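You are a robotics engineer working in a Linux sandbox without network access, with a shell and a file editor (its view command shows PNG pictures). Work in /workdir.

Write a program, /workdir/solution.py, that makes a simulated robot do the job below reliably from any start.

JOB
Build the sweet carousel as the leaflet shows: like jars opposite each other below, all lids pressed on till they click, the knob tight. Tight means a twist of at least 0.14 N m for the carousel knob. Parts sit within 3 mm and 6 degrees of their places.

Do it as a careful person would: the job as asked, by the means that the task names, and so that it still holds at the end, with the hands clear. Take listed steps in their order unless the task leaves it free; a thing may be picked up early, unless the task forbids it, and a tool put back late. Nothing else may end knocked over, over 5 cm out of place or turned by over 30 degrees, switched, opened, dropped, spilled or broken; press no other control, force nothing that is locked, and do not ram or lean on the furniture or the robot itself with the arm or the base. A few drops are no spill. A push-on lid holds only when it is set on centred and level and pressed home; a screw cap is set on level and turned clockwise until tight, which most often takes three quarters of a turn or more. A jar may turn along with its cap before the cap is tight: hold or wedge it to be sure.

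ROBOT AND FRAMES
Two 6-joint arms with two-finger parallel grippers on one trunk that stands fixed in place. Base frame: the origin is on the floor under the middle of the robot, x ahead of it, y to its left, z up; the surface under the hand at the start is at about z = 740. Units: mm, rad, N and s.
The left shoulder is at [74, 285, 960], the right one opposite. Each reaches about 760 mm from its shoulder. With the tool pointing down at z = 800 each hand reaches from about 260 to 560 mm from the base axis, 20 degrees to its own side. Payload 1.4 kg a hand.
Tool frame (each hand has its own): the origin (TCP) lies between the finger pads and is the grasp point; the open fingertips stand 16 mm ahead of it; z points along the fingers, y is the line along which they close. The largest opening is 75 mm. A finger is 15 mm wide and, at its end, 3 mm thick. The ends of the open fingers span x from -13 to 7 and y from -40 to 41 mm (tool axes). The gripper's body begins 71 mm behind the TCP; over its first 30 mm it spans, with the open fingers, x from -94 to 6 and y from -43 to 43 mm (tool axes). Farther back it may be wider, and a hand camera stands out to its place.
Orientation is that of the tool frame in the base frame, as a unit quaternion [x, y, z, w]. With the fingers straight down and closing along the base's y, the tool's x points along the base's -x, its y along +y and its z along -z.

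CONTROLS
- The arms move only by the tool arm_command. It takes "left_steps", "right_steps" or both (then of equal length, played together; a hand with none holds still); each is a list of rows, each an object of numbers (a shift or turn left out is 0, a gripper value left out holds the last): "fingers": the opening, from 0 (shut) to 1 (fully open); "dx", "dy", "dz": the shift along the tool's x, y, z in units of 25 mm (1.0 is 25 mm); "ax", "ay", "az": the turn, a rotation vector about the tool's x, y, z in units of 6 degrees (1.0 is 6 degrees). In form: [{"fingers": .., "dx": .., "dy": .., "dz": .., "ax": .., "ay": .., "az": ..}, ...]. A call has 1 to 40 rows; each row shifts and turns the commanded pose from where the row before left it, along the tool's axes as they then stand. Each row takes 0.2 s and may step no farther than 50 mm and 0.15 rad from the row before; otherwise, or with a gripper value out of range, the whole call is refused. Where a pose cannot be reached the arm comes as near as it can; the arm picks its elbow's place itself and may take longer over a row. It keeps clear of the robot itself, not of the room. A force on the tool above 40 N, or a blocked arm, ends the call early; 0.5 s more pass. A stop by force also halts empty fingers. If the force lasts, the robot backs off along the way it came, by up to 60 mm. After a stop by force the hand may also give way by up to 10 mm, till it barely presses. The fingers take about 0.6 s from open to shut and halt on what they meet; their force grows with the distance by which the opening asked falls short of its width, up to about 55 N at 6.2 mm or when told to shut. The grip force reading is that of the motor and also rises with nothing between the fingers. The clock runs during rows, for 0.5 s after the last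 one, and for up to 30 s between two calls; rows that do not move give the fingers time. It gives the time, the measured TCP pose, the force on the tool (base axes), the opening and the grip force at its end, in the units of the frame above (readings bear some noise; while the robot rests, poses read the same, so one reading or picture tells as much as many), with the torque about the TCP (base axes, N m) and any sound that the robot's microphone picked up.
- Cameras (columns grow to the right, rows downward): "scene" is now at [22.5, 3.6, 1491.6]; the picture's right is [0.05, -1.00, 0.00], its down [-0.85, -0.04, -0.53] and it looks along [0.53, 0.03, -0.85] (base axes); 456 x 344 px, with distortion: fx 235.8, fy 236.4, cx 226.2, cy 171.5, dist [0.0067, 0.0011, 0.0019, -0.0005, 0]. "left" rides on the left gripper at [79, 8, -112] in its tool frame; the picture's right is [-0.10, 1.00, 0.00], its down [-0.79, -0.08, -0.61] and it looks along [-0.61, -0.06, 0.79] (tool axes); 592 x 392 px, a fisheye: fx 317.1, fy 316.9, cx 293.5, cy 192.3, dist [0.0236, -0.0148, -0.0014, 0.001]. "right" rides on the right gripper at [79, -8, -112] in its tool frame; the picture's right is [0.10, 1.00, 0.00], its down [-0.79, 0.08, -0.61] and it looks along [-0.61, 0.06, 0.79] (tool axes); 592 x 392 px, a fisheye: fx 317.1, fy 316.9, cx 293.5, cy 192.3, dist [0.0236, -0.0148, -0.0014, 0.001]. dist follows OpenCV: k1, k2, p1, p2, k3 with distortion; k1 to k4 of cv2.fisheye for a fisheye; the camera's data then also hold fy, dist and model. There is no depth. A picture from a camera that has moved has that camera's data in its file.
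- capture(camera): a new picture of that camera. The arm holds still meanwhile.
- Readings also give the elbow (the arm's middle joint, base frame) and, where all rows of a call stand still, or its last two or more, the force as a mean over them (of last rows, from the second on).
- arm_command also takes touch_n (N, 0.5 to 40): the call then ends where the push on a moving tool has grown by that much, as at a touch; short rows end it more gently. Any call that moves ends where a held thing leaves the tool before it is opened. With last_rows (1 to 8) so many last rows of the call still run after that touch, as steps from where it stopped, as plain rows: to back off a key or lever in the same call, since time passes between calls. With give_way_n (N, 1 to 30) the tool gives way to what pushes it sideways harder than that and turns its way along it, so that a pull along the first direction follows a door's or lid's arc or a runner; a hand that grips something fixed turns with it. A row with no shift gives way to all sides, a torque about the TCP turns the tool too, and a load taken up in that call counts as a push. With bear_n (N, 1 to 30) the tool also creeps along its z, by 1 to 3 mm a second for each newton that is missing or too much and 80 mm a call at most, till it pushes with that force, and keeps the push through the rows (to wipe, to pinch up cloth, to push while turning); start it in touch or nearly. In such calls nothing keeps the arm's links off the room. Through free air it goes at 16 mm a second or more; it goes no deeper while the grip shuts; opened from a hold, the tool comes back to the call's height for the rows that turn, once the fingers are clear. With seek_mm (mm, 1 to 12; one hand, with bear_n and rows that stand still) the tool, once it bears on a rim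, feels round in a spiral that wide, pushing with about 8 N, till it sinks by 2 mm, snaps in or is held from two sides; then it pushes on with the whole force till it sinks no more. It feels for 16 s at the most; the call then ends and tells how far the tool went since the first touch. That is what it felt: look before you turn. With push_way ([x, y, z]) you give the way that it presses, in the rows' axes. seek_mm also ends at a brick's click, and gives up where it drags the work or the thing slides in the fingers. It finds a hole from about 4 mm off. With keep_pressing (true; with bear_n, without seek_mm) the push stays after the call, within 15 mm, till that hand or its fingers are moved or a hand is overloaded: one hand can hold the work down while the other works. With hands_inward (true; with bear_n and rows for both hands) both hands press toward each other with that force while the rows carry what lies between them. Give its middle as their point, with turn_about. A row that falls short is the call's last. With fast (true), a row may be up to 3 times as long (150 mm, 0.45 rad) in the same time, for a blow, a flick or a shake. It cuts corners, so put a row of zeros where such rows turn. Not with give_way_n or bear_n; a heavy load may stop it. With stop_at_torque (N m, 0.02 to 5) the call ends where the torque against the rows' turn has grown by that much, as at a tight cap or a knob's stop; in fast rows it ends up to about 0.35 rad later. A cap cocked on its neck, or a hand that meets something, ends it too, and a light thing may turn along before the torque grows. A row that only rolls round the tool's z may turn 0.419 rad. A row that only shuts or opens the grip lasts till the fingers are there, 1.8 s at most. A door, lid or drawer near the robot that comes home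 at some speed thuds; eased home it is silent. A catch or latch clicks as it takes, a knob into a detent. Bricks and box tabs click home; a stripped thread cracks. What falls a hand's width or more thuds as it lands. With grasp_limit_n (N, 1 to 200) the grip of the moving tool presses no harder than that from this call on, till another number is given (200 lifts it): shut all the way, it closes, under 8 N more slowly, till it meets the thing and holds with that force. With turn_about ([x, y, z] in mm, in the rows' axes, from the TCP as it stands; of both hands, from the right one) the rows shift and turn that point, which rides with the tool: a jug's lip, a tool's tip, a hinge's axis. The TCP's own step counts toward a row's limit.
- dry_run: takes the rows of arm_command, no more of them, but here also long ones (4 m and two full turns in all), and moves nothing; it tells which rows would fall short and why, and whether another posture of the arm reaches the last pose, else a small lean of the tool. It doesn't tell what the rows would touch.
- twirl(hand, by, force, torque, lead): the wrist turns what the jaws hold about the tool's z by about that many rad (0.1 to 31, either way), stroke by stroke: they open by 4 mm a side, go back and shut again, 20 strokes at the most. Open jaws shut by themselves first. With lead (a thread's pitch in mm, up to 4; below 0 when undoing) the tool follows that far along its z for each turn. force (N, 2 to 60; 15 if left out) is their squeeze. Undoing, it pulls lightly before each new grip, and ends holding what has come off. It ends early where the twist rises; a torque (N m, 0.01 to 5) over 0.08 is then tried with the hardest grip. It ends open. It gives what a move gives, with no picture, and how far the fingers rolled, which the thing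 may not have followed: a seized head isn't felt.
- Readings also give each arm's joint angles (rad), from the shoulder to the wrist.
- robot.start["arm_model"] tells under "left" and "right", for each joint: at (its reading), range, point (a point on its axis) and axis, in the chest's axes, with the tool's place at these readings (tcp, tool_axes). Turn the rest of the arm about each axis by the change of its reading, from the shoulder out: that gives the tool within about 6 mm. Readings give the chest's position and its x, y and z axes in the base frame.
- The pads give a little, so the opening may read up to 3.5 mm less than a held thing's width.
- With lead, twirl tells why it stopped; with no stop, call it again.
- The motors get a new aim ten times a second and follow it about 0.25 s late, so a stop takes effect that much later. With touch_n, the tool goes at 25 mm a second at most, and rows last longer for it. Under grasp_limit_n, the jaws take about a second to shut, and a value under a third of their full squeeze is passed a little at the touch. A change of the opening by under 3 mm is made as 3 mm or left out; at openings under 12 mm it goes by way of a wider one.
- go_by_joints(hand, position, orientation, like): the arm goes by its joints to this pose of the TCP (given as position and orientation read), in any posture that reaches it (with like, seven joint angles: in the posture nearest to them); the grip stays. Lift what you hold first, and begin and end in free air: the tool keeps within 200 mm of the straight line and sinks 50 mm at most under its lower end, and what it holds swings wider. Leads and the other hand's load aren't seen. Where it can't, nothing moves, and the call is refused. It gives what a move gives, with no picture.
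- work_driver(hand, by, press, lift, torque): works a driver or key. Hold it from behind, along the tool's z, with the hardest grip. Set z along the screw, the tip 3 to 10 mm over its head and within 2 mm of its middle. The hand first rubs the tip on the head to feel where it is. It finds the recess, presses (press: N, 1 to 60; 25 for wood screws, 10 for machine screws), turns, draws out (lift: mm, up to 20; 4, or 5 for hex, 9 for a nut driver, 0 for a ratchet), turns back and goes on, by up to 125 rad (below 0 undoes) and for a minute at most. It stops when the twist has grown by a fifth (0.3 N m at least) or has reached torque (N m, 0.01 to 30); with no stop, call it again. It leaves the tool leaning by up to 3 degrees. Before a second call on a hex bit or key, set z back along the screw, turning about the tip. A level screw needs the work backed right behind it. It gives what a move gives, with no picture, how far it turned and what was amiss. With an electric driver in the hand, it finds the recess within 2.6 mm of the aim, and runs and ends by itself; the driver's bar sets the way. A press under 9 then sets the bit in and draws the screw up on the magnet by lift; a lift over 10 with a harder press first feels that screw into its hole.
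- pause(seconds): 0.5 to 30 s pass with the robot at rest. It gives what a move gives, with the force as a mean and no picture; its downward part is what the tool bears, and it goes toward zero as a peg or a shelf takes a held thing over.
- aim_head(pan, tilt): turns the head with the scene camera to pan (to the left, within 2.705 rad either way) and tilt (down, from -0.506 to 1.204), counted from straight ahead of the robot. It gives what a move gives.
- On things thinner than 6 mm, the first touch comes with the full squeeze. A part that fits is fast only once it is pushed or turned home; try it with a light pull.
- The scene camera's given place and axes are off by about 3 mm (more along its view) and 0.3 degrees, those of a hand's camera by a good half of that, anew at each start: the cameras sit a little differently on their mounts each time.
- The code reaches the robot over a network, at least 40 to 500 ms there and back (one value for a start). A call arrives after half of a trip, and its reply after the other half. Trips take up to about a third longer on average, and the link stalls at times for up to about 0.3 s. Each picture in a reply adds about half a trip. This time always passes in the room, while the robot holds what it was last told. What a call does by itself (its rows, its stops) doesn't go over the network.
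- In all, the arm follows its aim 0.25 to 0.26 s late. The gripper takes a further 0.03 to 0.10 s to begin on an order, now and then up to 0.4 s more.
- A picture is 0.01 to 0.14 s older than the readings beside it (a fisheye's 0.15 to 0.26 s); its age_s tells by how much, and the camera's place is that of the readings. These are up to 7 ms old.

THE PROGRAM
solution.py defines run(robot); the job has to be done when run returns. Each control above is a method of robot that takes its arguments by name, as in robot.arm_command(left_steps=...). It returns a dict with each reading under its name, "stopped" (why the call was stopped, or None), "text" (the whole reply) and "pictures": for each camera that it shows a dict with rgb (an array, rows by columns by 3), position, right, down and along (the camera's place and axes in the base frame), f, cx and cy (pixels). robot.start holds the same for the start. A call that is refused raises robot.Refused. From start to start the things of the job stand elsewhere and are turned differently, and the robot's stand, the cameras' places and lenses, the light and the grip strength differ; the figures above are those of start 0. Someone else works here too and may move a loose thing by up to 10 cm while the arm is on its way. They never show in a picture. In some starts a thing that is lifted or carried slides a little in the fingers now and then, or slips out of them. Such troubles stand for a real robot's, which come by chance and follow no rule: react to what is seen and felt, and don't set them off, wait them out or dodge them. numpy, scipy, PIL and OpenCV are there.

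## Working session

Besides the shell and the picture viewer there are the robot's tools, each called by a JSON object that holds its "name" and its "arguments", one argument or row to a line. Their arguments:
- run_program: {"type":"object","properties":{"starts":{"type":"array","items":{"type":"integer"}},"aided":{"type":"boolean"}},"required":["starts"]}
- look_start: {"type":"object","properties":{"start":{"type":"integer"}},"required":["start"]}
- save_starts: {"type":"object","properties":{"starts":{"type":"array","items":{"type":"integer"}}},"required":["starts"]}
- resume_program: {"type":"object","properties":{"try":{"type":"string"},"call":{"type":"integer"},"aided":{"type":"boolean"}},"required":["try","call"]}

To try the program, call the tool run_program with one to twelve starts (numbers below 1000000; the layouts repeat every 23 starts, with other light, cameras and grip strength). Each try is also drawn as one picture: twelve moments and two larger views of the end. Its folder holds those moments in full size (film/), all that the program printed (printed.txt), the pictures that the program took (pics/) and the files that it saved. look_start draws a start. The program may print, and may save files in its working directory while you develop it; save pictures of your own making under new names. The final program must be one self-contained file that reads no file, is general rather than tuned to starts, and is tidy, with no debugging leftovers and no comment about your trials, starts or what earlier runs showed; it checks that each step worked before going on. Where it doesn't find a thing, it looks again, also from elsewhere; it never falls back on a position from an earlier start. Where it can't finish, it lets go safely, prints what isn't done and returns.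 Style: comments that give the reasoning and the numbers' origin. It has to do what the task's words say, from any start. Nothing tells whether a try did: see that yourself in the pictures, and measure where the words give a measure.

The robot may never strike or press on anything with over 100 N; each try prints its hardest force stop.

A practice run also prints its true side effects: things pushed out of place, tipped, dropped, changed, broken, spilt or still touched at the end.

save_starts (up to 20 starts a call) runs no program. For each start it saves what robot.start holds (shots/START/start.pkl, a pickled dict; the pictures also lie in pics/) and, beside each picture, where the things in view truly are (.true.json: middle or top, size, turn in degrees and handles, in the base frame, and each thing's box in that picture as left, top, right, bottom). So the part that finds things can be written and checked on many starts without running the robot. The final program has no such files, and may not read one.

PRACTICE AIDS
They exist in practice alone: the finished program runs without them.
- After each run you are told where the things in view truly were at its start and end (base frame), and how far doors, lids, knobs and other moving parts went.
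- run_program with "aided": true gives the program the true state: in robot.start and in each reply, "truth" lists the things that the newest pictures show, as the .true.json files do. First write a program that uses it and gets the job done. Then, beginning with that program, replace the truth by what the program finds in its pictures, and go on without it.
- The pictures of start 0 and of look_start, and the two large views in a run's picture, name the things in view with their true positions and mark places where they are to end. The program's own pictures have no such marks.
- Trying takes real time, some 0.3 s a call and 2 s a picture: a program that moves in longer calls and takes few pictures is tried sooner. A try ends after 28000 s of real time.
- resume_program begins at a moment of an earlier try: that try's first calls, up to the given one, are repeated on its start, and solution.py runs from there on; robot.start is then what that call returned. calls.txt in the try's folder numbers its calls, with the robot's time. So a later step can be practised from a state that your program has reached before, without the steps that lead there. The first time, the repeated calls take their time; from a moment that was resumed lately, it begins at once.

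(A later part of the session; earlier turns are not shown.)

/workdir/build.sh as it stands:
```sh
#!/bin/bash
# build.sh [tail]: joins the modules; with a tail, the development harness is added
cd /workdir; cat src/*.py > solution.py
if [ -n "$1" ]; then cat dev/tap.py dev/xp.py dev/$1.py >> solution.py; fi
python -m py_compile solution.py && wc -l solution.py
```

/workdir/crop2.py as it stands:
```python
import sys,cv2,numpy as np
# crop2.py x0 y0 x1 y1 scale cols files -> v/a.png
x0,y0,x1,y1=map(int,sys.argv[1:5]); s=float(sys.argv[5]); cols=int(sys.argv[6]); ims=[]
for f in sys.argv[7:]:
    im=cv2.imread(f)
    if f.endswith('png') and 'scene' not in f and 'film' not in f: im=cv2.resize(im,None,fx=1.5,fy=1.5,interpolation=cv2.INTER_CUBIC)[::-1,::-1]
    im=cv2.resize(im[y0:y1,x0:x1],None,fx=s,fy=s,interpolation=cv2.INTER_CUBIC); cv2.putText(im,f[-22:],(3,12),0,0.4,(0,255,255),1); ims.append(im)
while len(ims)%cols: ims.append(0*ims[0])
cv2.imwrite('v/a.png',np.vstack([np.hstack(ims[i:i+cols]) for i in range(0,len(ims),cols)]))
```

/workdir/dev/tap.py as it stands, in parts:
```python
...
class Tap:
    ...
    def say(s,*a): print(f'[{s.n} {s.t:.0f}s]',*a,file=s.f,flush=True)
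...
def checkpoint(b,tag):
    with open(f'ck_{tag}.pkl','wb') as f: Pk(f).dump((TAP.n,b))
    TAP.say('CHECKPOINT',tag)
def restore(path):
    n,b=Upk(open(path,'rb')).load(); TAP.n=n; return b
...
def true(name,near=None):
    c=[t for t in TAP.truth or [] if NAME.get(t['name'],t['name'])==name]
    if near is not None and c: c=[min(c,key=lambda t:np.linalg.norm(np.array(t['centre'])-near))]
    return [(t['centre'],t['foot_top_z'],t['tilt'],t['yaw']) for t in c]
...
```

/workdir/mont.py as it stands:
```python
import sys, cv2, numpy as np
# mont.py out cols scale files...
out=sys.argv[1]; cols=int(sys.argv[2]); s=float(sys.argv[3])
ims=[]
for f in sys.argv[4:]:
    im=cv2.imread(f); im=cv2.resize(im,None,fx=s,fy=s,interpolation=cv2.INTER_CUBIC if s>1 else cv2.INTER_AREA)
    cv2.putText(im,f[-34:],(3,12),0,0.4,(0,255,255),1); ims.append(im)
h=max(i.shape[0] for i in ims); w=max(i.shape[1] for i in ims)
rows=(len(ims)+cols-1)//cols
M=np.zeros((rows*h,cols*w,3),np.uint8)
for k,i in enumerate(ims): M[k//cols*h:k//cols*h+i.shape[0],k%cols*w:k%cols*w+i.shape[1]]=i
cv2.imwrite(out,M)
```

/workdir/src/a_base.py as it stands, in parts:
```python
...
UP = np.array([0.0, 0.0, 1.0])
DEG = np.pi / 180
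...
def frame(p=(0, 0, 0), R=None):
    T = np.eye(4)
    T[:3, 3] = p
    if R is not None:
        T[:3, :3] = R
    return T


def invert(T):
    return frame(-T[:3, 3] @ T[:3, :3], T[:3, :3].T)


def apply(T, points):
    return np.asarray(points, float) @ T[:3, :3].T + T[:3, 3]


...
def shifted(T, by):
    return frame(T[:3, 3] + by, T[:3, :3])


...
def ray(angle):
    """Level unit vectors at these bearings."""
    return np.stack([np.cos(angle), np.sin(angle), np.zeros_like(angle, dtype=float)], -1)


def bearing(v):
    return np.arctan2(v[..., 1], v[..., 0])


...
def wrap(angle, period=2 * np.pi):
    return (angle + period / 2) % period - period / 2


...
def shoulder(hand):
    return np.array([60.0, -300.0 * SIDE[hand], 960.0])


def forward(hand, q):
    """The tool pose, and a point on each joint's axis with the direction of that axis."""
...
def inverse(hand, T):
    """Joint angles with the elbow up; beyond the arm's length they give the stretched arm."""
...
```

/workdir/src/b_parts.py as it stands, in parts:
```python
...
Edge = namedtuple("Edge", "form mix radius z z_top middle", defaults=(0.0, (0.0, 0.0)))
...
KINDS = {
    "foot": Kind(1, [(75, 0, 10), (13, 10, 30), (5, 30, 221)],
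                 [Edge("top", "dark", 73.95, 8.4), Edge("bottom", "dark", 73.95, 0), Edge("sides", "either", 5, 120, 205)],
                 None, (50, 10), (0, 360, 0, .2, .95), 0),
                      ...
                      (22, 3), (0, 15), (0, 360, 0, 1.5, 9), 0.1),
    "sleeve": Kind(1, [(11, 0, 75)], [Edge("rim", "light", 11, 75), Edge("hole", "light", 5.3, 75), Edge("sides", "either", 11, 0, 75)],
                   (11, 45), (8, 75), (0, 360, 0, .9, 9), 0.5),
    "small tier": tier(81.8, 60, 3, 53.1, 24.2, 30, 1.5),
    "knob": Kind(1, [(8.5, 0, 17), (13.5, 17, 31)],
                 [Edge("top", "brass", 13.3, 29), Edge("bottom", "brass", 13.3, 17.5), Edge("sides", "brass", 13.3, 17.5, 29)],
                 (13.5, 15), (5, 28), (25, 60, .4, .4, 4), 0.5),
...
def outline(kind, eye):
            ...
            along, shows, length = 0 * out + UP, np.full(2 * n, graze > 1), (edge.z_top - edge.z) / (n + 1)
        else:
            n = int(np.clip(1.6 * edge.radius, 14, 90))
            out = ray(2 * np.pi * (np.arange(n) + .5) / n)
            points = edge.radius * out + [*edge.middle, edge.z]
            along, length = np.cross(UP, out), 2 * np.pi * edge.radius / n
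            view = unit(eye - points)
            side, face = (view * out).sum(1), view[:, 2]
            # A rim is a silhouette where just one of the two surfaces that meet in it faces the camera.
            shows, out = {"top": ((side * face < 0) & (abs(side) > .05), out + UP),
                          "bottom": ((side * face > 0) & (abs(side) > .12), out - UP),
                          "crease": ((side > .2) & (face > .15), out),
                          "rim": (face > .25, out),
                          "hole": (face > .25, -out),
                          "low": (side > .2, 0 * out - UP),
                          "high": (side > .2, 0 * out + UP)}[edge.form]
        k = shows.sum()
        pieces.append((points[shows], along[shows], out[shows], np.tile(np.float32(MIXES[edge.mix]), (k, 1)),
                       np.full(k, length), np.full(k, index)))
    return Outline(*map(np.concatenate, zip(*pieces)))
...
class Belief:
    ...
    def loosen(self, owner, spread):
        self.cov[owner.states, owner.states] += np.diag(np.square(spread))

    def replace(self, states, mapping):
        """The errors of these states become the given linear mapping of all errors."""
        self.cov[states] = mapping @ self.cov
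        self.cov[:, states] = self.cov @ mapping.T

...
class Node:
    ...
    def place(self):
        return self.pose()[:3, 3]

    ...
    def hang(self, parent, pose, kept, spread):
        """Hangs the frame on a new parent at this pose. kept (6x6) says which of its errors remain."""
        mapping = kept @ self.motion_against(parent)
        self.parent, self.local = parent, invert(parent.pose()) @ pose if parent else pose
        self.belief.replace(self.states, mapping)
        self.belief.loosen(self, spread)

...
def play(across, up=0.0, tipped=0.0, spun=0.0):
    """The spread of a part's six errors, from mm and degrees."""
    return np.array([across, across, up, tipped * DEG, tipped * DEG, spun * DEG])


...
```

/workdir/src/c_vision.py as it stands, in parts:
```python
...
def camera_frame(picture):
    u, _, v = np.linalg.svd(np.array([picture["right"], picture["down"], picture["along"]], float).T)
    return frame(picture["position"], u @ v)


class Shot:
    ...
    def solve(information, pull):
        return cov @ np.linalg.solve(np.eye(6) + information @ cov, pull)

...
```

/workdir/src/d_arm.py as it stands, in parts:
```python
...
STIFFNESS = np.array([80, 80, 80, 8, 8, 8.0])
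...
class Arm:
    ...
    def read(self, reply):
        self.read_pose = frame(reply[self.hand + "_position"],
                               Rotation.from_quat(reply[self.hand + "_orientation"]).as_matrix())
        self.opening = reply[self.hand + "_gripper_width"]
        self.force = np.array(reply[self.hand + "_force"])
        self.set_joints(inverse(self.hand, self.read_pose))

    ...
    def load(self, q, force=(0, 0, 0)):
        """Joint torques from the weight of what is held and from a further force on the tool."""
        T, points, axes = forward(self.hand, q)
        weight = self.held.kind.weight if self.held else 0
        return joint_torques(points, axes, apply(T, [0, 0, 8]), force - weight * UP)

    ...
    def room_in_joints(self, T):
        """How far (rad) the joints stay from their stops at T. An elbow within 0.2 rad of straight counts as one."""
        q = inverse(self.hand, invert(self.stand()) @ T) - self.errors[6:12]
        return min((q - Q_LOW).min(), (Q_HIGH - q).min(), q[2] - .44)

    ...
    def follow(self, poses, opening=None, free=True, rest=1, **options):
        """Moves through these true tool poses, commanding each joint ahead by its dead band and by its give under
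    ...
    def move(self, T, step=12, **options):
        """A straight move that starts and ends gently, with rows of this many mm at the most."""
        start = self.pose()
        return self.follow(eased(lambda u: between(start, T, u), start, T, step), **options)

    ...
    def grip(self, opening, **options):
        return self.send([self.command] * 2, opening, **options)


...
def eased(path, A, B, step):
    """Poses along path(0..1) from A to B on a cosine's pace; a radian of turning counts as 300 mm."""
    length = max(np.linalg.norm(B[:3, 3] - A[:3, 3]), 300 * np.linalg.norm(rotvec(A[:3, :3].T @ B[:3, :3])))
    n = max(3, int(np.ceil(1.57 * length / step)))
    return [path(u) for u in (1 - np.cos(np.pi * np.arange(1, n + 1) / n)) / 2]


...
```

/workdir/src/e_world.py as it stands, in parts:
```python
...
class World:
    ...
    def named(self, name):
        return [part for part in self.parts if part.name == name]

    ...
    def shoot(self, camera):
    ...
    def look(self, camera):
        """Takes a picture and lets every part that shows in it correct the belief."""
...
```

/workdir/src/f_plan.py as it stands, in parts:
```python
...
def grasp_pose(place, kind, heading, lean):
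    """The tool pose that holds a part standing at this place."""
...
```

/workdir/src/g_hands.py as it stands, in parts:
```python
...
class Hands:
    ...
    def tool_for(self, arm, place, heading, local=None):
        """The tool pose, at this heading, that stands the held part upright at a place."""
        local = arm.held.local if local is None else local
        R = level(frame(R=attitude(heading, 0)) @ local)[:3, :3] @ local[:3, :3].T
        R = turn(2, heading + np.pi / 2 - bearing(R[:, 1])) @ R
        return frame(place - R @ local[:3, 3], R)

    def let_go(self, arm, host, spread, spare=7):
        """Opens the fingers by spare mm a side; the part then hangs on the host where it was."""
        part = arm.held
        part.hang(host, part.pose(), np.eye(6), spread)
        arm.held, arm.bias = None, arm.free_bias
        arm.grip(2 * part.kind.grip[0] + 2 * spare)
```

View /workdir/v/a.png

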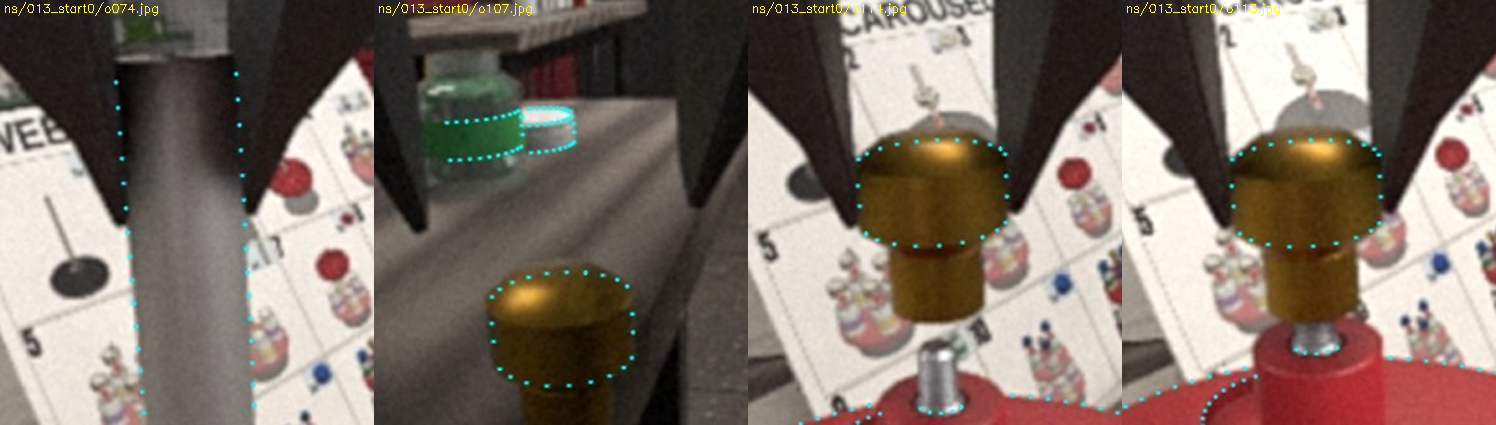

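```bash
cd /workdir && python - <<'EOF'
p='src/b_parts.py'; s=open(p).read()
s=s.replace('''[Edge("top", "brass", 13.3, 29), Edge("bottom", "brass", 13.3, 17.5), Edge("sides", "brass", 13.3, 17.5, 29)],''',
'''[Edge("dome", "brass", 13.3, 28.7, 33.7), Edge("bottom", "brass", 13.3, 17.5), Edge("sides", "brass", 13.3, 17.5, 29),
                  Edge("bottom", "brass", 8.2, 0), Edge("sides", "brass", 8.2, 0, 17)],''')
s=s.replace('[(8.5, 0, 17), (13.5, 17, 31)]','[(8.3, 0, 17), (13.5, 17, 32)]')
s=s.replace('''            # A rim is a silhouette''','''            if edge.form == "dome":
                # The silhouette of a flattened half ball climbs its far side until the surface faces across the view.
                rise = np.arctan2(-side * (edge.z_top - edge.z), face * edge.radius)[:, None]
                points = edge.radius * np.cos(rise) * out + (edge.z + (edge.z_top - edge.z) * np.sin(rise)) * UP
            # A rim is a silhouette''')
s=s.replace('''                          "crease":''','''                          "dome": ((side < -.1) & (face > .05), out + UP),
                          "crease":''')
s=s.replace('''Edge("sides", "either", 5, 120, 205)],''','''Edge("sides", "either", 5, 120, 205),
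                  Edge("sides", "either", 4, 207, 221)],''')
s=s.replace('''Edge("sides", "either", 11, 0, 75)],''','''Edge("sides", "either", 11, 0, 75),
                                      Edge("bottom", "either", 11, 0)],''')
s=s.replace('[(75, 0, 10), (13, 10, 30), (5, 30, 221)]','[(75, 0, 10), (13, 10, 35), (5, 35, 221)]')
open(p,'w').write(s)
EOF
cat > dev/t6.py <<'EOF'
def twist(arm,at):
    T,P,ax=forward(arm.hand,arm.q); tau=STIFFNESS*(arm.command-arm.q-arm.dead_band*arm.sense-arm.bias)
    W=np.linalg.solve(np.hstack([np.cross(ax,(at-P)/1000),ax]),tau); return W[:3],W[3:]*1000
def main(robot):
    H=restore('/workdir/runs/013_start0/ck_knob_on.pkl'); w=H.world; L,R=H.arms; foot=w.named('foot')[0]; knob=L.held; st=w.named('small tier')[0]
    own=bearing(foot.place()-shoulder('left')); hd=bearing(L.pose()[:3,2]); local=knob.local.copy(); top=apply(foot.pose(),[0,0,221]); depth=4.
    def pose(a,d): return H.tool_for(L,top-d*UP,a,local)
    L.held=None; knob.hang(foot,knob.pose(),np.eye(6),play(.5,2,1)); knob.fitted=True
    total=0; span=50*DEG
    for k in range(14):
        tight=False
        for a0,a1 in ([(hd,own-span)] if k==0 else [(own+span,own),(own,own-span)]):
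            r=L.follow(eased(lambda u:pose(a0+u*(a1-a0),depth+4),pose(a0,0),pose(a1,0),30),free=False,rest=2); total+=a0-a1
            at=apply(L.pose()@local,[0,0,22]); F,M=twist(L,apply(forward('left',L.q)[0]@local,[0,0,22]))
            TAP.say(k,'turned %.0f'%(total/DEG),'at',at-top-22*UP,'lag %.1f'%(wrap(bearing(L.pose()[:3,1])-np.pi/2-a1)/DEG),'F',F,'M',M,'read',r['left_mean force'],r['left_moment'],'w',L.opening)
            depth=(top+22*UP-at)[2]
            if M[2]<-300: tight=True; break
        if tight: break
        L.grip(27+12); 
        L.follow(eased(lambda u:pose(a1+u*(own+span-a1),depth),pose(a1,0),pose(own+span,0),40))
        if k%3==0: w.belief.loosen(knob,play(.3,2,1)); w.look('left'); TAP.say('knob',knob.local[:3,3],'st spin',bearing(st.pose()[:3,0])/DEG,true('foot'))
        depth=(top-apply(L.pose()@local,[0,0,0]))[2]
        L.grip(0,grasp_limit_n=35)
    L.grip(27+14); L.move(shifted(L.pose(),-50*ray(a1)+25*UP)); w.belief.loosen(knob,play(.3,2,1)); w.look('left'); TAP.say('knob',knob.local[:3,3],true('small tier'),true('foot'))
    checkpoint(H,'tight')
EOF
./build.sh t6
```

```text
1293 solution.py
```

{"name": "resume_program", "arguments": {
  "try": "013_start0",
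  "call": 118,
  "aided": true
}}

```text
start 0: the program ran to its end; ended at 272 s after 4 calls; force stops 0; side effects: none; picture: runs/014_start0/film.png
truly, at the start (base frame, mm): carousel foot middle [530.0, -7.0, 850.0], turned -87.0 degrees; nylon washer middle [340.0, 21.0, 744.0], turned 62.0 degrees; large carousel tier middle [510.0, 402.0, 755.0], turned -21.0 degrees; lemon drop jar middle [576.0, 141.0, 774.0], turned -69.0 degrees; grape drop jar middle [609.0, -131.0, 774.0], turned -95.0 degrees; lemon drop jar middle [499.0, -400.0, 774.0], turned -90.0 degrees; grape drop jar middle [559.0, -501.0, 774.0], turned 8.0 degrees; small carousel tier middle [363.0, 173.0, 770.0], turned -90.0 degrees; mint drop jar middle [589.0, -389.0, 768.0], turned -18.0 degrees; mint drop jar middle [530.0, -186.0, 768.0], turned 95.0 degrees; mint drop jar middle [350.0, -338.0, 768.0], turned 18.0 degrees; spindle sleeve middle [310.0, -91.0, 777.0], turned 125.0 degrees; large jar lid middle [397.0, -143.0, 747.0], turned -179.0 degrees; large jar lid middle [512.0, -280.0, 747.0], turned -71.0 degrees; large jar lid middle [425.0, -243.0, 747.0], turned 22.0 degrees; large jar lid middle [354.0, -422.0, 747.0], turned 66.0 degrees
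truly, at the end (base frame, mm): carousel foot middle [530.0, -7.0, 850.0], turned -87.0 degrees; large carousel tier middle [530.0, -7.0, 798.0], turned -67.0 degrees; lemon drop jar middle [576.0, 141.0, 774.0], turned -69.0 degrees; grape drop jar middle [609.0, -131.0, 774.0], turned -95.0 degrees; lemon drop jar middle [499.0, -400.0, 774.0], turned -90.0 degrees; grape drop jar middle [559.0, -501.0, 774.0], turned 8.0 degrees; small carousel tier middle [531.0, -7.0, 918.0], turned -101.0 degrees; mint drop jar middle [589.0, -389.0, 768.0], turned -18.0 degrees; mint drop jar middle [530.0, -186.0, 768.0], turned 95.0 degrees; mint drop jar middle [350.0, -338.0, 768.0], turned 18.0 degrees; large jar lid middle [397.0, -143.0, 747.0], turned -179.0 degrees; large jar lid middle [512.0, -280.0, 747.0], turned -71.0 degrees; large jar lid middle [425.0, -243.0, 747.0], turned 22.0 degrees; large jar lid middle [354.0, -422.0, 747.0], turned 66.0 degrees; small jar lid middle [319.0, -162.0, 747.0], turned -179.0 degrees; small jar lid middle [424.0, -323.0, 747.0], turned -22.0 degrees
```

```bash
cd /workdir && cat runs/014_start0/trace.txt | cut -c1-230
```

```text
[119 266s] 0 turned 51 at [12. -7. 23.] lag 1.1 F [ 812.8 -307.8  520.5] M [ 157424.3  194321.5 -110571.6] read [-1.9, 1.35, 3.89] [-0.02, 0.41, 0.02] w 27.0
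[122 270s] look left st:0.9/4 lj:1.0/6 kk:0.7/5 n 8
[122 270s] knob [  0.4   0.9 217.2] [([531.0, -7.0, 918.0], [888.0, 948.0], 0, -101.0)] [([530.0, -7.0, 850.0], [740.0, 961.0], 0, -87.0)]
[122 270s] CHECKPOINT tight
```

```bash
cd /workdir && python - <<'EOF'
import pickle,numpy as np
np.set_printoptions(suppress=True,precision=2,linewidth=200)
L=pickle.load(open('runs/014_start0/log.pkl','rb'))
print(L[0][2].get('left_position'),L[0][2].get('left_joint angles'))
for n,k,r in L[1:]:
    if n=='arm_command':
        print(r['left_position'],r['left_joint angles'],r['left_force'],r['stopped'])
        print(np.array([[row.get(c,0) for c in('dx','dy','dz','ax','ay','az')] for row in k['left_steps']]))
print(L[1][2]['text'][-500:])
EOF
```

```text
[524.3, -10.8, 1001.6] [0.583, 0.627, 0.0, 1.056, 0.698, 1.545, -0.012]
[540.7, -13.7, 1028.7] [0.459, 0.962, 0.0, 0.353, 1.197, 0.962, -0.848] [-3.0, 1.4, 3.1] None
[[ 0.44 -0.01  0.4   0.01  0.36 -0.04]
 [ 0.03  0.11  0.03  0.17  0.01  0.22]
 [-0.01  0.08 -0.04  0.3  -0.    0.37]
 [ 0.01  0.01 -0.05  0.43  0.03  0.51]
 [ 0.    0.02 -0.01  0.51 -0.01  0.62]
 [ 0.    0.02 -0.    0.57 -0.02  0.69]
 [ 0.    0.02  0.    0.6  -0.02  0.72]
 [ 0.01  0.02  0.    0.6  -0.02  0.72]
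 [ 0.01  0.02  0.    0.56 -0.02  0.68]
 [ 0.01  0.01  0.    0.51 -0.02  0.61]
 [ 0.01  0.01  0.    0.42 -0.02  0.51]
 [ 0.01  0.01  0.    0.32 -0.01  0.38]
 [ 0.02 -0.01  0.    0.2  -0.01  0.24]
 [ 0.03 -0.03  0.    0.07 -0.    0.08]
 [ 0.    0.    0.    0.    0.    0.  ]
 [ 0.    0.    0.    0.    0.    0.  ]]
[530.4, -7.9, 993.8] [0.459, 1.011, 0.0, 0.358, 1.267, 0.963, -0.867] [-1.2, 0.6, -1.2] None
[[0. 0. 0. 0. 0. 0.]
 [0. 0. 0. 0. 0. 0.]]
[526.6, 42.4, 1021.6] [0.375, 0.85, 0.0, 0.538, 1.29, 0.942, -0.956] [4.2, -1.0, 2.1] None
[[-0.19  0.11 -0.28 -0.16 -0.19  0.07]
 [ 0.06  0.01 -0.25 -0.02 -0.    0.01]
 [ 0.13  0.01 -0.34 -0.01  0.01  0.  ]
 [ 0.18 -0.03 -0.4   0.02  0.03 -0.02]
 [ 0.2  -0.07 -0.41  0.05  0.06 -0.05]
 [ 0.13 -0.   -0.34 -0.    0.01 -0.  ]
 [ 0.09  0.   -0.23 -0.    0.01  0.  ]
 [ 0.03  0.   -0.08 -0.    0.    0.  ]
 [ 0.    0.    0.    0.    0.    0.  ]]

right_orientation: [0.526, 0.85, -0.024, 0.016]
right_force: [-0.1, 0.2, -0.1]
right_mean force: [-0.22, 0.03, -0.25]
right_moment: [0.0, -0.02, -0.01]
right_gripper_width: 75.0
right_gripper_force: 0.1
right_joint angles: [-1.194, 0.04, 0.0, 1.655, 1.393, 1.588, -0.086]
right_elbow: [70.9, -328.1, 1223.8]
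left joints allow a turn about the tool's z of: [1.047, 0.0]
chest position: [-0.0, -0.0, 960.0]
chest axes: [[1.0, 0.0, 0.0], [0.0, 1.0, 0.0], [0.0, 0.0, 1.0]]
head pan, tilt: [0.051, 1.016]
```

```bash
cd /workdir && ls runs/014_start0/film; cat runs/014_start0/calls.txt | tail -6; python - <<'EOF'
import pickle,numpy as np
exec(open('src/a_base.py').read())
np.set_printoptions(suppress=True,precision=3,linewidth=200)
L=pickle.load(open('runs/014_start0/log.pkl','rb'))
P=pickle.load(open('runs/013_start0/log.pkl','rb'))
for n,k,r in P[-4:]+L[:4]:
    if 'left_position' in r:
        T=frame(r['left_position'],Rotation.from_quat(r['left_orientation']).as_matrix()); print(n,T[:3,3],T[:3,2],inverse('left',T),r['left_joint angles'],r['left_gripper_width'])
EOF
python mont.py v/a.png 3 0.7 $(ls runs/014_start0/film/* | tail -12 | head -12 | awk 'NR%2==0')
```

```text
00_150s.png
01_160s.png
02_170s.png
03_182s.png
04_196s.png
05_211s.png
06_211s.png
07_223s.png
08_236s.png
09_252s.png
10_266s.png
11_272s.png
117 261.2 s arm_command
118 261.7 s capture
119 266.1 s arm_command
120 267.7 s arm_command
121 270.5 s arm_command
122 271.0 s capture
arm_command [ 526.6   -9.4 1031.7] [ 0.559 -0.406 -0.723] [ 0.576  0.665  0.873  0.841  1.535 -0.016] [0.576, 0.667, 0.0, 0.871, 0.843, 1.538, -0.014] 27.0
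arm_command [ 524.5  -10.7 1002. ] [ 0.555 -0.4   -0.73 ] [ 0.582  0.637  1.033  0.719  1.542 -0.013] [0.583, 0.639, 0.0, 1.03, 0.721, 1.543, -0.014] 27.0
arm_command [ 524.2  -10.9 1001.5] [ 0.561 -0.401 -0.724] [ 0.583  0.626  1.058  0.696  1.545 -0.012] [0.583, 0.627, 0.0, 1.056, 0.698, 1.545, -0.012] 27.0
start [ 524.3  -10.8 1001.6] [ 0.561 -0.402 -0.724] [ 0.583  0.627  1.057  0.697  1.544 -0.014] [0.583, 0.627, 0.0, 1.056, 0.698, 1.545, -0.012] 27.0
arm_command [ 540.7  -13.7 1028.7] [ 0.18  -0.726 -0.663] [ 0.457  0.976  0.325  1.212  0.961 -0.853] [0.459, 0.962, 0.0, 0.353, 1.197, 0.962, -0.848] 27.0
arm_command [530.4  -7.9 993.8] [ 0.104 -0.688 -0.718] [ 0.457  1.021  0.338  1.277  0.963 -0.87 ] [0.459, 1.011, 0.0, 0.358, 1.267, 0.963, -0.867] 41.1
arm_command [ 526.6   42.4 1021.6] [ 0.121 -0.68  -0.723] [ 0.372  0.858  0.522  1.299  0.94  -0.96 ] [0.375, 0.85, 0.0, 0.538, 1.29, 0.942, -0.956] 41.1
```

View /workdir/v/a.png

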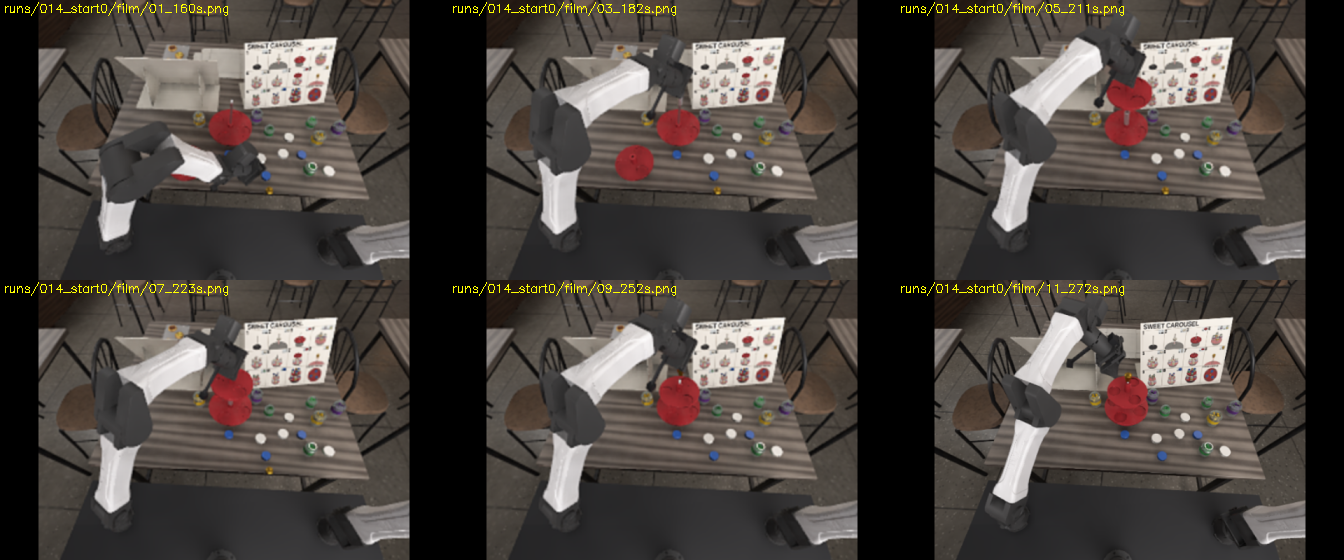

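```bash
cd /workdir && python crop2.py 180 0 380 200 3.3 2 runs/014_start0/film/10_266s.png runs/014_start0/film/11_272s.png; python - <<'EOF'
import pickle,cv2
L=pickle.load(open('/workdir/runs/014_start0/log.pkl','rb')); print(L[1][2]['text'][:520]); print(L[2][2]['text'][:520])
print(cv2.imread('/workdir/runs/014_start0/film/10_266s.png').shape)
for j in pickle.load(open('/workdir/shots/0/start.pkl','rb'))['arm_model']['left']['joints']: print(j)
EOF
```

```text
time: 266.1
left_position: [540.7, -13.7, 1028.7]
left_orientation: [0.626, 0.663, -0.222, 0.345]
left_force: [-3.0, 1.4, 3.1]
left_mean force: [-1.9, 1.35, 3.89]
left_moment: [-0.02, 0.41, 0.02]
left_gripper_width: 27.0
left_gripper_force: 32.8
left_joint angles: [0.459, 0.962, 0.0, 0.353, 1.197, 0.962, -0.848]
left_elbow: [272.1, 195.0, 1111.1]
right_position: [146.1, -535.1, 1010.8]
right_orientation: [0.526, 0.85, -0.024, 0.016]
right_force: [-0.1, 0.2, -0.1]
right_mean force: [-0.22, 0.03, -0.25]
right_moment:
time: 267.7
left_position: [530.4, -7.9, 993.8]
left_orientation: [0.628, 0.682, -0.235, 0.293]
left_force: [-1.2, 0.6, -1.2]
left_mean force: [-2.18, 1.05, -1.04]
left_moment: [-0.05, 0.01, -0.02]
left_gripper_width: 41.1
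left_gripper_force: 0.3
left_joint angles: [0.459, 1.011, 0.0, 0.358, 1.267, 0.963, -0.867]
left_elbow: [278.1, 192.0, 1099.8]
right_position: [146.1, -535.1, 1010.8]
right_orientation: [0.526, 0.85, -0.024, 0.016]
right_force: [0.4, 0.5, 0.6]
right_mean force: [0.01, -0.05, 0.31]
right_moment: [
(400, 640, 3)Traceback (most recent call last):
  File "<stdin>", line 4, in <module>
KeyError: 'joints'
```

View /workdir/v/a.png

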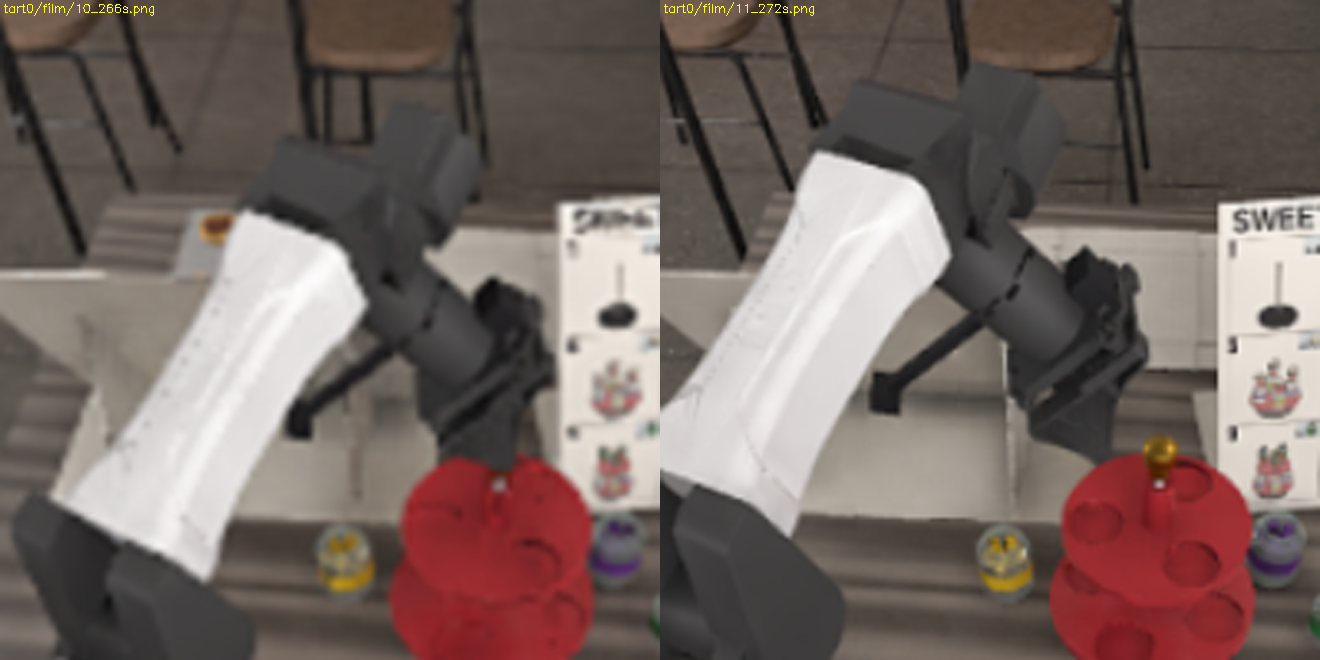

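```bash
cd /workdir && cat > dev/t6.py <<'EOF'
def twist(arm,at):
    T,P,ax=forward(arm.hand,arm.q); tau=STIFFNESS*(arm.command-arm.q-arm.dead_band*arm.sense-arm.bias)
    W=np.linalg.solve(np.hstack([np.cross(ax,(at-P)/1000),ax]),tau); return W[:3],W[3:]*1000
def main(robot):
    H=restore('/workdir/runs/013_start0/ck_knob_on.pkl'); w=H.world; L,R=H.arms; foot=w.named('foot')[0]; knob=L.held; st=w.named('small tier')[0]
    own=bearing(foot.place()-shoulder('left')); hd=bearing(L.pose()[:3,2]); local=knob.local.copy(); top=apply(foot.pose(),[0,0,221]); depth=4.
    def pose(a,d): return H.tool_for(L,top-d*UP,a,local)
    TAP.say(own/DEG,hd/DEG,L.pose()[:3,3],pose(hd,4)[:3,3],L.command-L.q)
    for k in range(5):
        a0,a1=hd-k*10*DEG,hd-(k+1)*10*DEG
        r=L.follow(eased(lambda u:pose(a0+u*(a1-a0),8),pose(a0,0),pose(a1,0),30),free=False,rest=2)
        at=apply(L.pose()@local,[0,0,22]); F,M=twist(L,apply(forward('left',L.q)[0]@local,[0,0,22]))
        TAP.say(k,'at',at-top-22*UP,'lag %.1f'%(wrap(bearing(L.pose()[:3,1])-np.pi/2-a1)/DEG),'F',F,'M',M,'read',r['left_mean force'],r['left_moment'],'dq',(L.command-L.q)*1e3,'q3',L.q[2])
        shot=w.shoot('left'); cv2.imwrite(f'k{k}.jpg',cv2.resize(shot.image[::-1,::-1,::-1].astype(np.uint8),None,fx=1.5,fy=1.5)); TAP.say(true('foot'))
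EOF
./build.sh t6
```

```text
1282 solution.py
```

{"name": "resume_program", "arguments": {
  "try": "013_start0",
  "call": 118,
  "aided": true
}}

```text
start 0: the program ran to its end; ended at 276 s after 10 calls; force stops 0; side effects: sc knob is still touched; picture: runs/015_start0/film.png
truly, at the start (base frame, mm): carousel foot middle [530.0, -7.0, 850.0], turned -87.0 degrees; nylon washer middle [340.0, 21.0, 744.0], turned 62.0 degrees; large carousel tier middle [510.0, 402.0, 755.0], turned -21.0 degrees; lemon drop jar middle [576.0, 141.0, 774.0], turned -69.0 degrees; grape drop jar middle [609.0, -131.0, 774.0], turned -95.0 degrees; lemon drop jar middle [499.0, -400.0, 774.0], turned -90.0 degrees; grape drop jar middle [559.0, -501.0, 774.0], turned 8.0 degrees; small carousel tier middle [363.0, 173.0, 770.0], turned -90.0 degrees; mint drop jar middle [589.0, -389.0, 768.0], turned -18.0 degrees; mint drop jar middle [530.0, -186.0, 768.0], turned 95.0 degrees; mint drop jar middle [350.0, -338.0, 768.0], turned 18.0 degrees; spindle sleeve middle [310.0, -91.0, 777.0], turned 125.0 degrees; large jar lid middle [397.0, -143.0, 747.0], turned -179.0 degrees; large jar lid middle [512.0, -280.0, 747.0], turned -71.0 degrees; large jar lid middle [425.0, -243.0, 747.0], turned 22.0 degrees; large jar lid middle [354.0, -422.0, 747.0], turned 66.0 degrees
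truly, at the end (base frame, mm): carousel foot middle [530.0, -7.0, 850.0], turned -87.0 degrees; large carousel tier middle [530.0, -7.0, 798.0], turned -67.0 degrees; lemon drop jar middle [576.0, 141.0, 774.0], turned -69.0 degrees; grape drop jar middle [609.0, -131.0, 774.0], turned -95.0 degrees; lemon drop jar middle [499.0, -400.0, 774.0], turned -90.0 degrees; grape drop jar middle [559.0, -501.0, 774.0], turned 8.0 degrees; small carousel tier middle [531.0, -7.0, 918.0], turned -101.0 degrees; mint drop jar middle [589.0, -389.0, 768.0], turned -18.0 degrees; mint drop jar middle [530.0, -186.0, 768.0], turned 95.0 degrees; mint drop jar middle [350.0, -338.0, 768.0], turned 18.0 degrees; large jar lid middle [397.0, -143.0, 747.0], turned -179.0 degrees; large jar lid middle [512.0, -280.0, 747.0], turned -71.0 degrees; large jar lid middle [425.0, -243.0, 747.0], turned 22.0 degrees; large jar lid middle [354.0, -422.0, 747.0], turned 66.0 degrees; small jar lid middle [319.0, -162.0, 747.0], turned -179.0 degrees; small jar lid middle [424.0, -323.0, 747.0], turned -22.0 degrees
```

```bash
cd /workdir && cat runs/015_start0/trace.txt | cut -c1-250; python crop2.py 340 230 560 500 1.3 5 runs/015_start0/k?.jpg
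```

```text
[118 0s] -32.94133265266333 -32.13098388318773 [524.8  -1.4 989.4] [526.7  -2.8 989. ] [ 0. -0.  0. -0. -0.  0.]
[119 264s] 0 at [-1.1  1.9 -4.3] lag 0.7 F [-3.5  2.4 -3.3] M [ -949.6 -1228.1    14.3] read [-5.38, 2.93, -2.46] [-0.11, -0.1, 0.06] dq [ -1.1   7.7  -2.7 -20.4 -10.6  -5.1] q3 1.0345144080085635
[120 264s] [([530.0, -7.0, 850.0], [740.0, 961.0], 0, -87.0)]
[121 267s] 1 at [-0.6  1.5 -4.6] lag 0.7 F [-9.9  5.5 -6.7] M [-2125.7 -2840.5   508.9] read [-5.32, 2.7, -2.11] [-0.06, -0.12, 0.04] dq [ -1.    3.5   3.8 -22.6 -10.7  -6.6] q3 0.978681500717987
[122 267s] [([530.0, -7.0, 850.0], [740.0, 961.0], 0, -87.0)]
[123 269s] 2 at [-0.7  1.5 -4.5] lag 0.8 F [ 1.7 -0.5  0. ] M [  56.7  282.4 -256. ] read [-5.39, 2.8, -2.63] [-0.15, 0.06, 0.05] dq [ -1.4  10.3  -9.1 -10.3 -12.9  -9.2] q3 0.8953111179679867
[124 269s] [([530.0, -7.0, 850.0], [740.0, 961.0], 0, -87.0)]
[125 272s] 3 at [ 0.3  1.3 -4.4] lag 0.8 F [-1.   0.5 -1.2] M [-314.2 -328.7    9.3] read [-2.71, 1.23, -1.65] [0.03, 0.16, 0.05] dq [  0.1   8.4  -7.   -5.8 -10.1  -9.5] q3 0.7259033127259875
[126 272s] [([530.0, -7.0, 850.0], [740.0, 961.0], 0, -87.0)]
[127 275s] 4 at [14.  -8.1 30.2] lag 1.2 F [ 912.1 -349.8  603.2] M [ 180232.9  219628.5 -122060.3] read [-1.48, 0.78, 2.3] [0.04, 0.33, 0.09] dq [  1.3  90.2 -74.7 118.8   1.9 -22.2] q3 0.3016280351690492
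[128 275s] [([530.0, -7.0, 850.0], [740.0, 961.0], 0, -87.0)]
```

View /workdir/v/a.png

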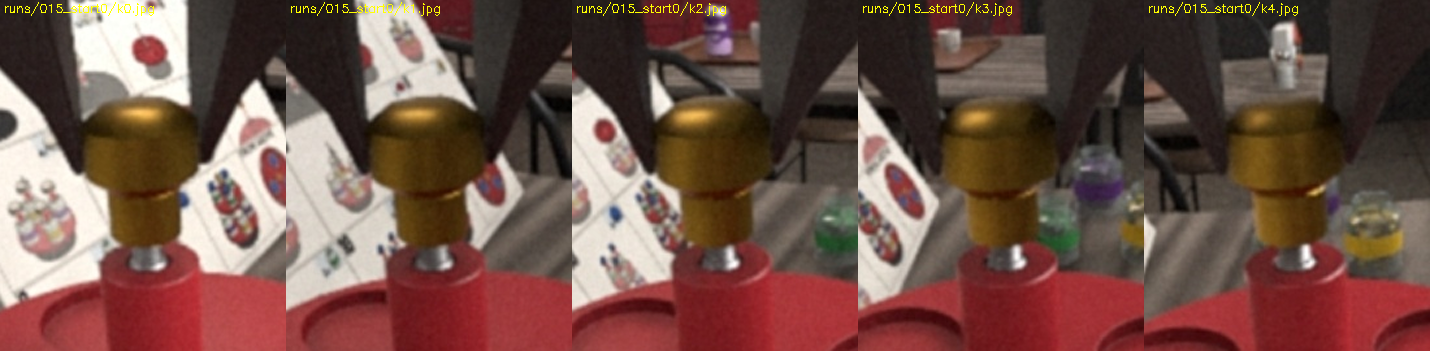

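```bash
cd /workdir && python - <<'EOF'
import pickle,numpy as np
exec(open('src/a_base.py').read()); exec(open('src/c_vision.py').read().split('class Shot')[0])
np.set_printoptions(suppress=True,precision=3,linewidth=200)
L=pickle.load(open('runs/015_start0/log.pkl','rb'))
m=None
for n,k,r in L[1:]:
    if n=='arm_command':
        T=frame(r['left_position'],Rotation.from_quat(r['left_orientation']).as_matrix()); print(T[:3,3],inverse('left',T),r['left_joint angles'])
    else:
        C=camera_frame(r['pictures']['left'])
        if m is None: m=invert(T)@C
        print('   pic',(C@invert(m))[:3,3],r['pictures']['left'].get('age_s'))
am=pickle.load(open('/workdir/shots/0/start.pkl','rb'))['arm_model']['left']
print(am if not isinstance(am,dict) else {k:v for k,v in am.items()})
EOF
```

```text
[ 526.1   -8.3 1000.8] [ 0.554  0.64   1.035  0.719  1.431 -0.15 ] [0.553, 0.641, 0.0, 1.035, 0.719, 1.429, -0.15]
   pic [ 526.1   -8.3 1000.8] 0.199
[ 527.2   -7.9 1000.7] [ 0.526  0.672  0.979  0.771  1.303 -0.309] [0.527, 0.67, 0.0, 0.981, 0.77, 1.304, -0.309]
   pic [ 526.931   -7.565 1000.895] 0.19
[ 527.8   -7.3 1000.8] [ 0.501  0.717  0.895  0.851  1.185 -0.474] [0.503, 0.716, 0.0, 0.897, 0.85, 1.185, -0.473]
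   pic [ 527.198   -7.437 1000.618] 0.195
[ 529.6   -7.1 1000.7] [ 0.478  0.808  0.726  0.997  1.074 -0.654] [0.48, 0.808, 0.0, 0.723, 1.0, 1.075, -0.653]
   pic [ 529.03    -6.921 1000.972] 0.186
[ 542.4  -14.6 1036.3] [ 0.459  0.976  0.302  1.209  0.969 -0.835] [0.461, 0.956, 0.0, 0.34, 1.19, 0.97, -0.834]
   pic [ 539.391  -13.223 1022.834] 0.211
{'at': [0.81838, 0.39444, 0.0, 1.32156, 1.41738, 1.57464, 0.81577], 'range': [[-2.58309, 3.01942], [-1.53589, 2.05949], [0.0, 0.0], [0.03491, 3.05433], [-1.53589, 1.53589], [0.03491, 3.10669], [-2.05949, 2.05949]], 'point': [[60.0, 300.0, -40.9], [73.7, 285.4, 0.0], [73.7, 285.4, 0.0], [143.0, 211.3, 243.7], [314.6, 28.0, 267.6], [342.0, -1.2, 194.0], [315.3, 27.5, 158.3]], 'axis': [[0.0, 0.0, -1.0], [0.73, 0.6834, 0.0], [0.0, 0.0, 0.0], [0.73, 0.6834, 0.0], [0.73, 0.6834, 0.0], [0.6834, -0.73, 0.0082], [-0.0084, 0.0034, 1.0]], 'slides': [False, False, False, False, False, False, False], 'tcp': [272.4, 27.1, 27.0], 'tool_axes': [[-1.0, 0.0025, -0.0084], [0.0026, 1.0, -0.0034], [0.0084, -0.0034, -1.0]]}
```

```bash
cd /workdir && sed -i 's/An elbow within 0.2 rad of straight counts as one/An elbow within 0.3 rad of straight counts as one/; s/q\[2\] - .44)/q[2] - .54)/' src/d_arm.py && cat > dev/t6.py <<'EOF'
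def main(robot):
    H=restore('/workdir/runs/013_start0/ck_knob_on.pkl'); w=H.world; L,R=H.arms; foot=w.named('foot')[0]; knob=L.held; st=w.named('small tier')[0]
    own=bearing(foot.place()-shoulder('left')); hd=bearing(L.pose()[:3,2]); local=knob.local.copy(); top=apply(foot.pose(),[0,0,221])
    def pose(a,d): return H.tool_for(L,top-d*UP,a,local)
    L.follow(eased(lambda u:pose(hd-u*35*DEG,7),pose(hd,0),pose(hd-35*DEG,0),30),free=False)
    H.let_go(L,foot,play(.5,1,1),6); knob.fitted=True
    for lean in range(20,80,10):
        TAP.say(lean,[int(a) for a in np.arange(-90,91,5) if L.room_in_joints(grasp_pose(knob.place(),knob.kind,own+a*DEG,lean*DEG))>.1][::200],max([-1]+[int(a) for a in np.arange(-90,91,5) if L.room_in_joints(grasp_pose(knob.place(),knob.kind,own+a*DEG,lean*DEG))>.1]))
    lean=55*DEG; span=42*DEG; total=35; place=knob.place()
    pose=lambda a,d=0:grasp_pose(place-d*UP,knob.kind,own+a,lean)
    L.move(pose(-35*DEG)); a1=-35*DEG
    for k in range(16):
        L.follow(eased(lambda u:pose(a1+u*(span-a1)),pose(a1),pose(span),50))
        if k%2==0: w.belief.loosen(knob,play(.3,2,1)); w.look('left'); place=knob.place(); TAP.say('knob',knob.local[:3,3],'st spin',bearing(st.pose()[:3,0])/DEG,true('foot'))
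        L.grip(0,grasp_limit_n=15); a1=-span
        r=L.follow(eased(lambda u:pose(span-2*u*span,2*u),pose(span),pose(a1),40),free=False,rest=2); total+=84
        TAP.say(k,'turned',total,'off',L.pose()[:3,3]-pose(a1)[:3,3],'lag %.1f'%(wrap(bearing(L.pose()[:3,1])-np.pi/2-a1-own)/DEG),'read',r['left_mean force'],np.array(r['left_moment'])*100,'w',L.opening,r['left_gripper_force'],'q3 %.2f'%L.q[2])
        if r['left_moment'][2]>.22: break
        L.grip(27+12)
    L.grip(27+14); L.move(shifted(L.pose(),-50*ray(own+a1)+25*UP)); w.belief.loosen(knob,play(.3,2,1)); w.look('left'); TAP.say('knob',knob.local[:3,3],true('small tier'),true('foot'))
    checkpoint(H,'tight')
EOF
./build.sh t6
```

```text
1289 solution.py
```

{"name": "resume_program", "arguments": {
  "try": "013_start0",
  "call": 118,
  "aided": true
}}

```text
start 0: the program ran to its end; ended at 499 s after 78 calls; force stops 0; side effects: none; picture: runs/016_start0/film.png
truly, at the start (base frame, mm): carousel foot middle [530.0, -7.0, 850.0], turned -87.0 degrees; nylon washer middle [340.0, 21.0, 744.0], turned 62.0 degrees; large carousel tier middle [510.0, 402.0, 755.0], turned -21.0 degrees; lemon drop jar middle [576.0, 141.0, 774.0], turned -69.0 degrees; grape drop jar middle [609.0, -131.0, 774.0], turned -95.0 degrees; lemon drop jar middle [499.0, -400.0, 774.0], turned -90.0 degrees; grape drop jar middle [559.0, -501.0, 774.0], turned 8.0 degrees; small carousel tier middle [363.0, 173.0, 770.0], turned -90.0 degrees; mint drop jar middle [589.0, -389.0, 768.0], turned -18.0 degrees; mint drop jar middle [530.0, -186.0, 768.0], turned 95.0 degrees; mint drop jar middle [350.0, -338.0, 768.0], turned 18.0 degrees; spindle sleeve middle [310.0, -91.0, 777.0], turned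 125.0 degrees; large jar lid middle [397.0, -143.0, 747.0], turned -179.0 degrees; large jar lid middle [512.0, -280.0, 747.0], turned -71.0 degrees; large jar lid middle [425.0, -243.0, 747.0], turned 22.0 degrees; large jar lid middle [354.0, -422.0, 747.0], turned 66.0 degrees
truly, at the end (base frame, mm): carousel foot middle [531.0, -7.0, 850.0], turned -87.0 degrees; large carousel tier middle [530.0, -7.0, 798.0], turned -67.0 degrees; lemon drop jar middle [576.0, 141.0, 774.0], turned -69.0 degrees; grape drop jar middle [609.0, -131.0, 774.0], turned -95.0 degrees; lemon drop jar middle [499.0, -400.0, 774.0], turned -90.0 degrees; grape drop jar middle [559.0, -501.0, 774.0], turned 8.0 degrees; small carousel tier middle [531.0, -7.0, 918.0], turned -101.0 degrees; mint drop jar middle [589.0, -389.0, 768.0], turned -18.0 degrees; mint drop jar middle [530.0, -186.0, 768.0], turned 95.0 degrees; mint drop jar middle [350.0, -338.0, 768.0], turned 18.0 degrees; large jar lid middle [397.0, -143.0, 747.0], turned -179.0 degrees; large jar lid middle [512.0, -280.0, 747.0], turned -71.0 degrees; large jar lid middle [425.0, -243.0, 747.0], turned 22.0 degrees; large jar lid middle [354.0, -422.0, 747.0], turned 66.0 degrees; small jar lid middle [319.0, -162.0, 747.0], turned -179.0 degrees; small jar lid middle [424.0, -323.0, 747.0], turned -22.0 degrees
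```

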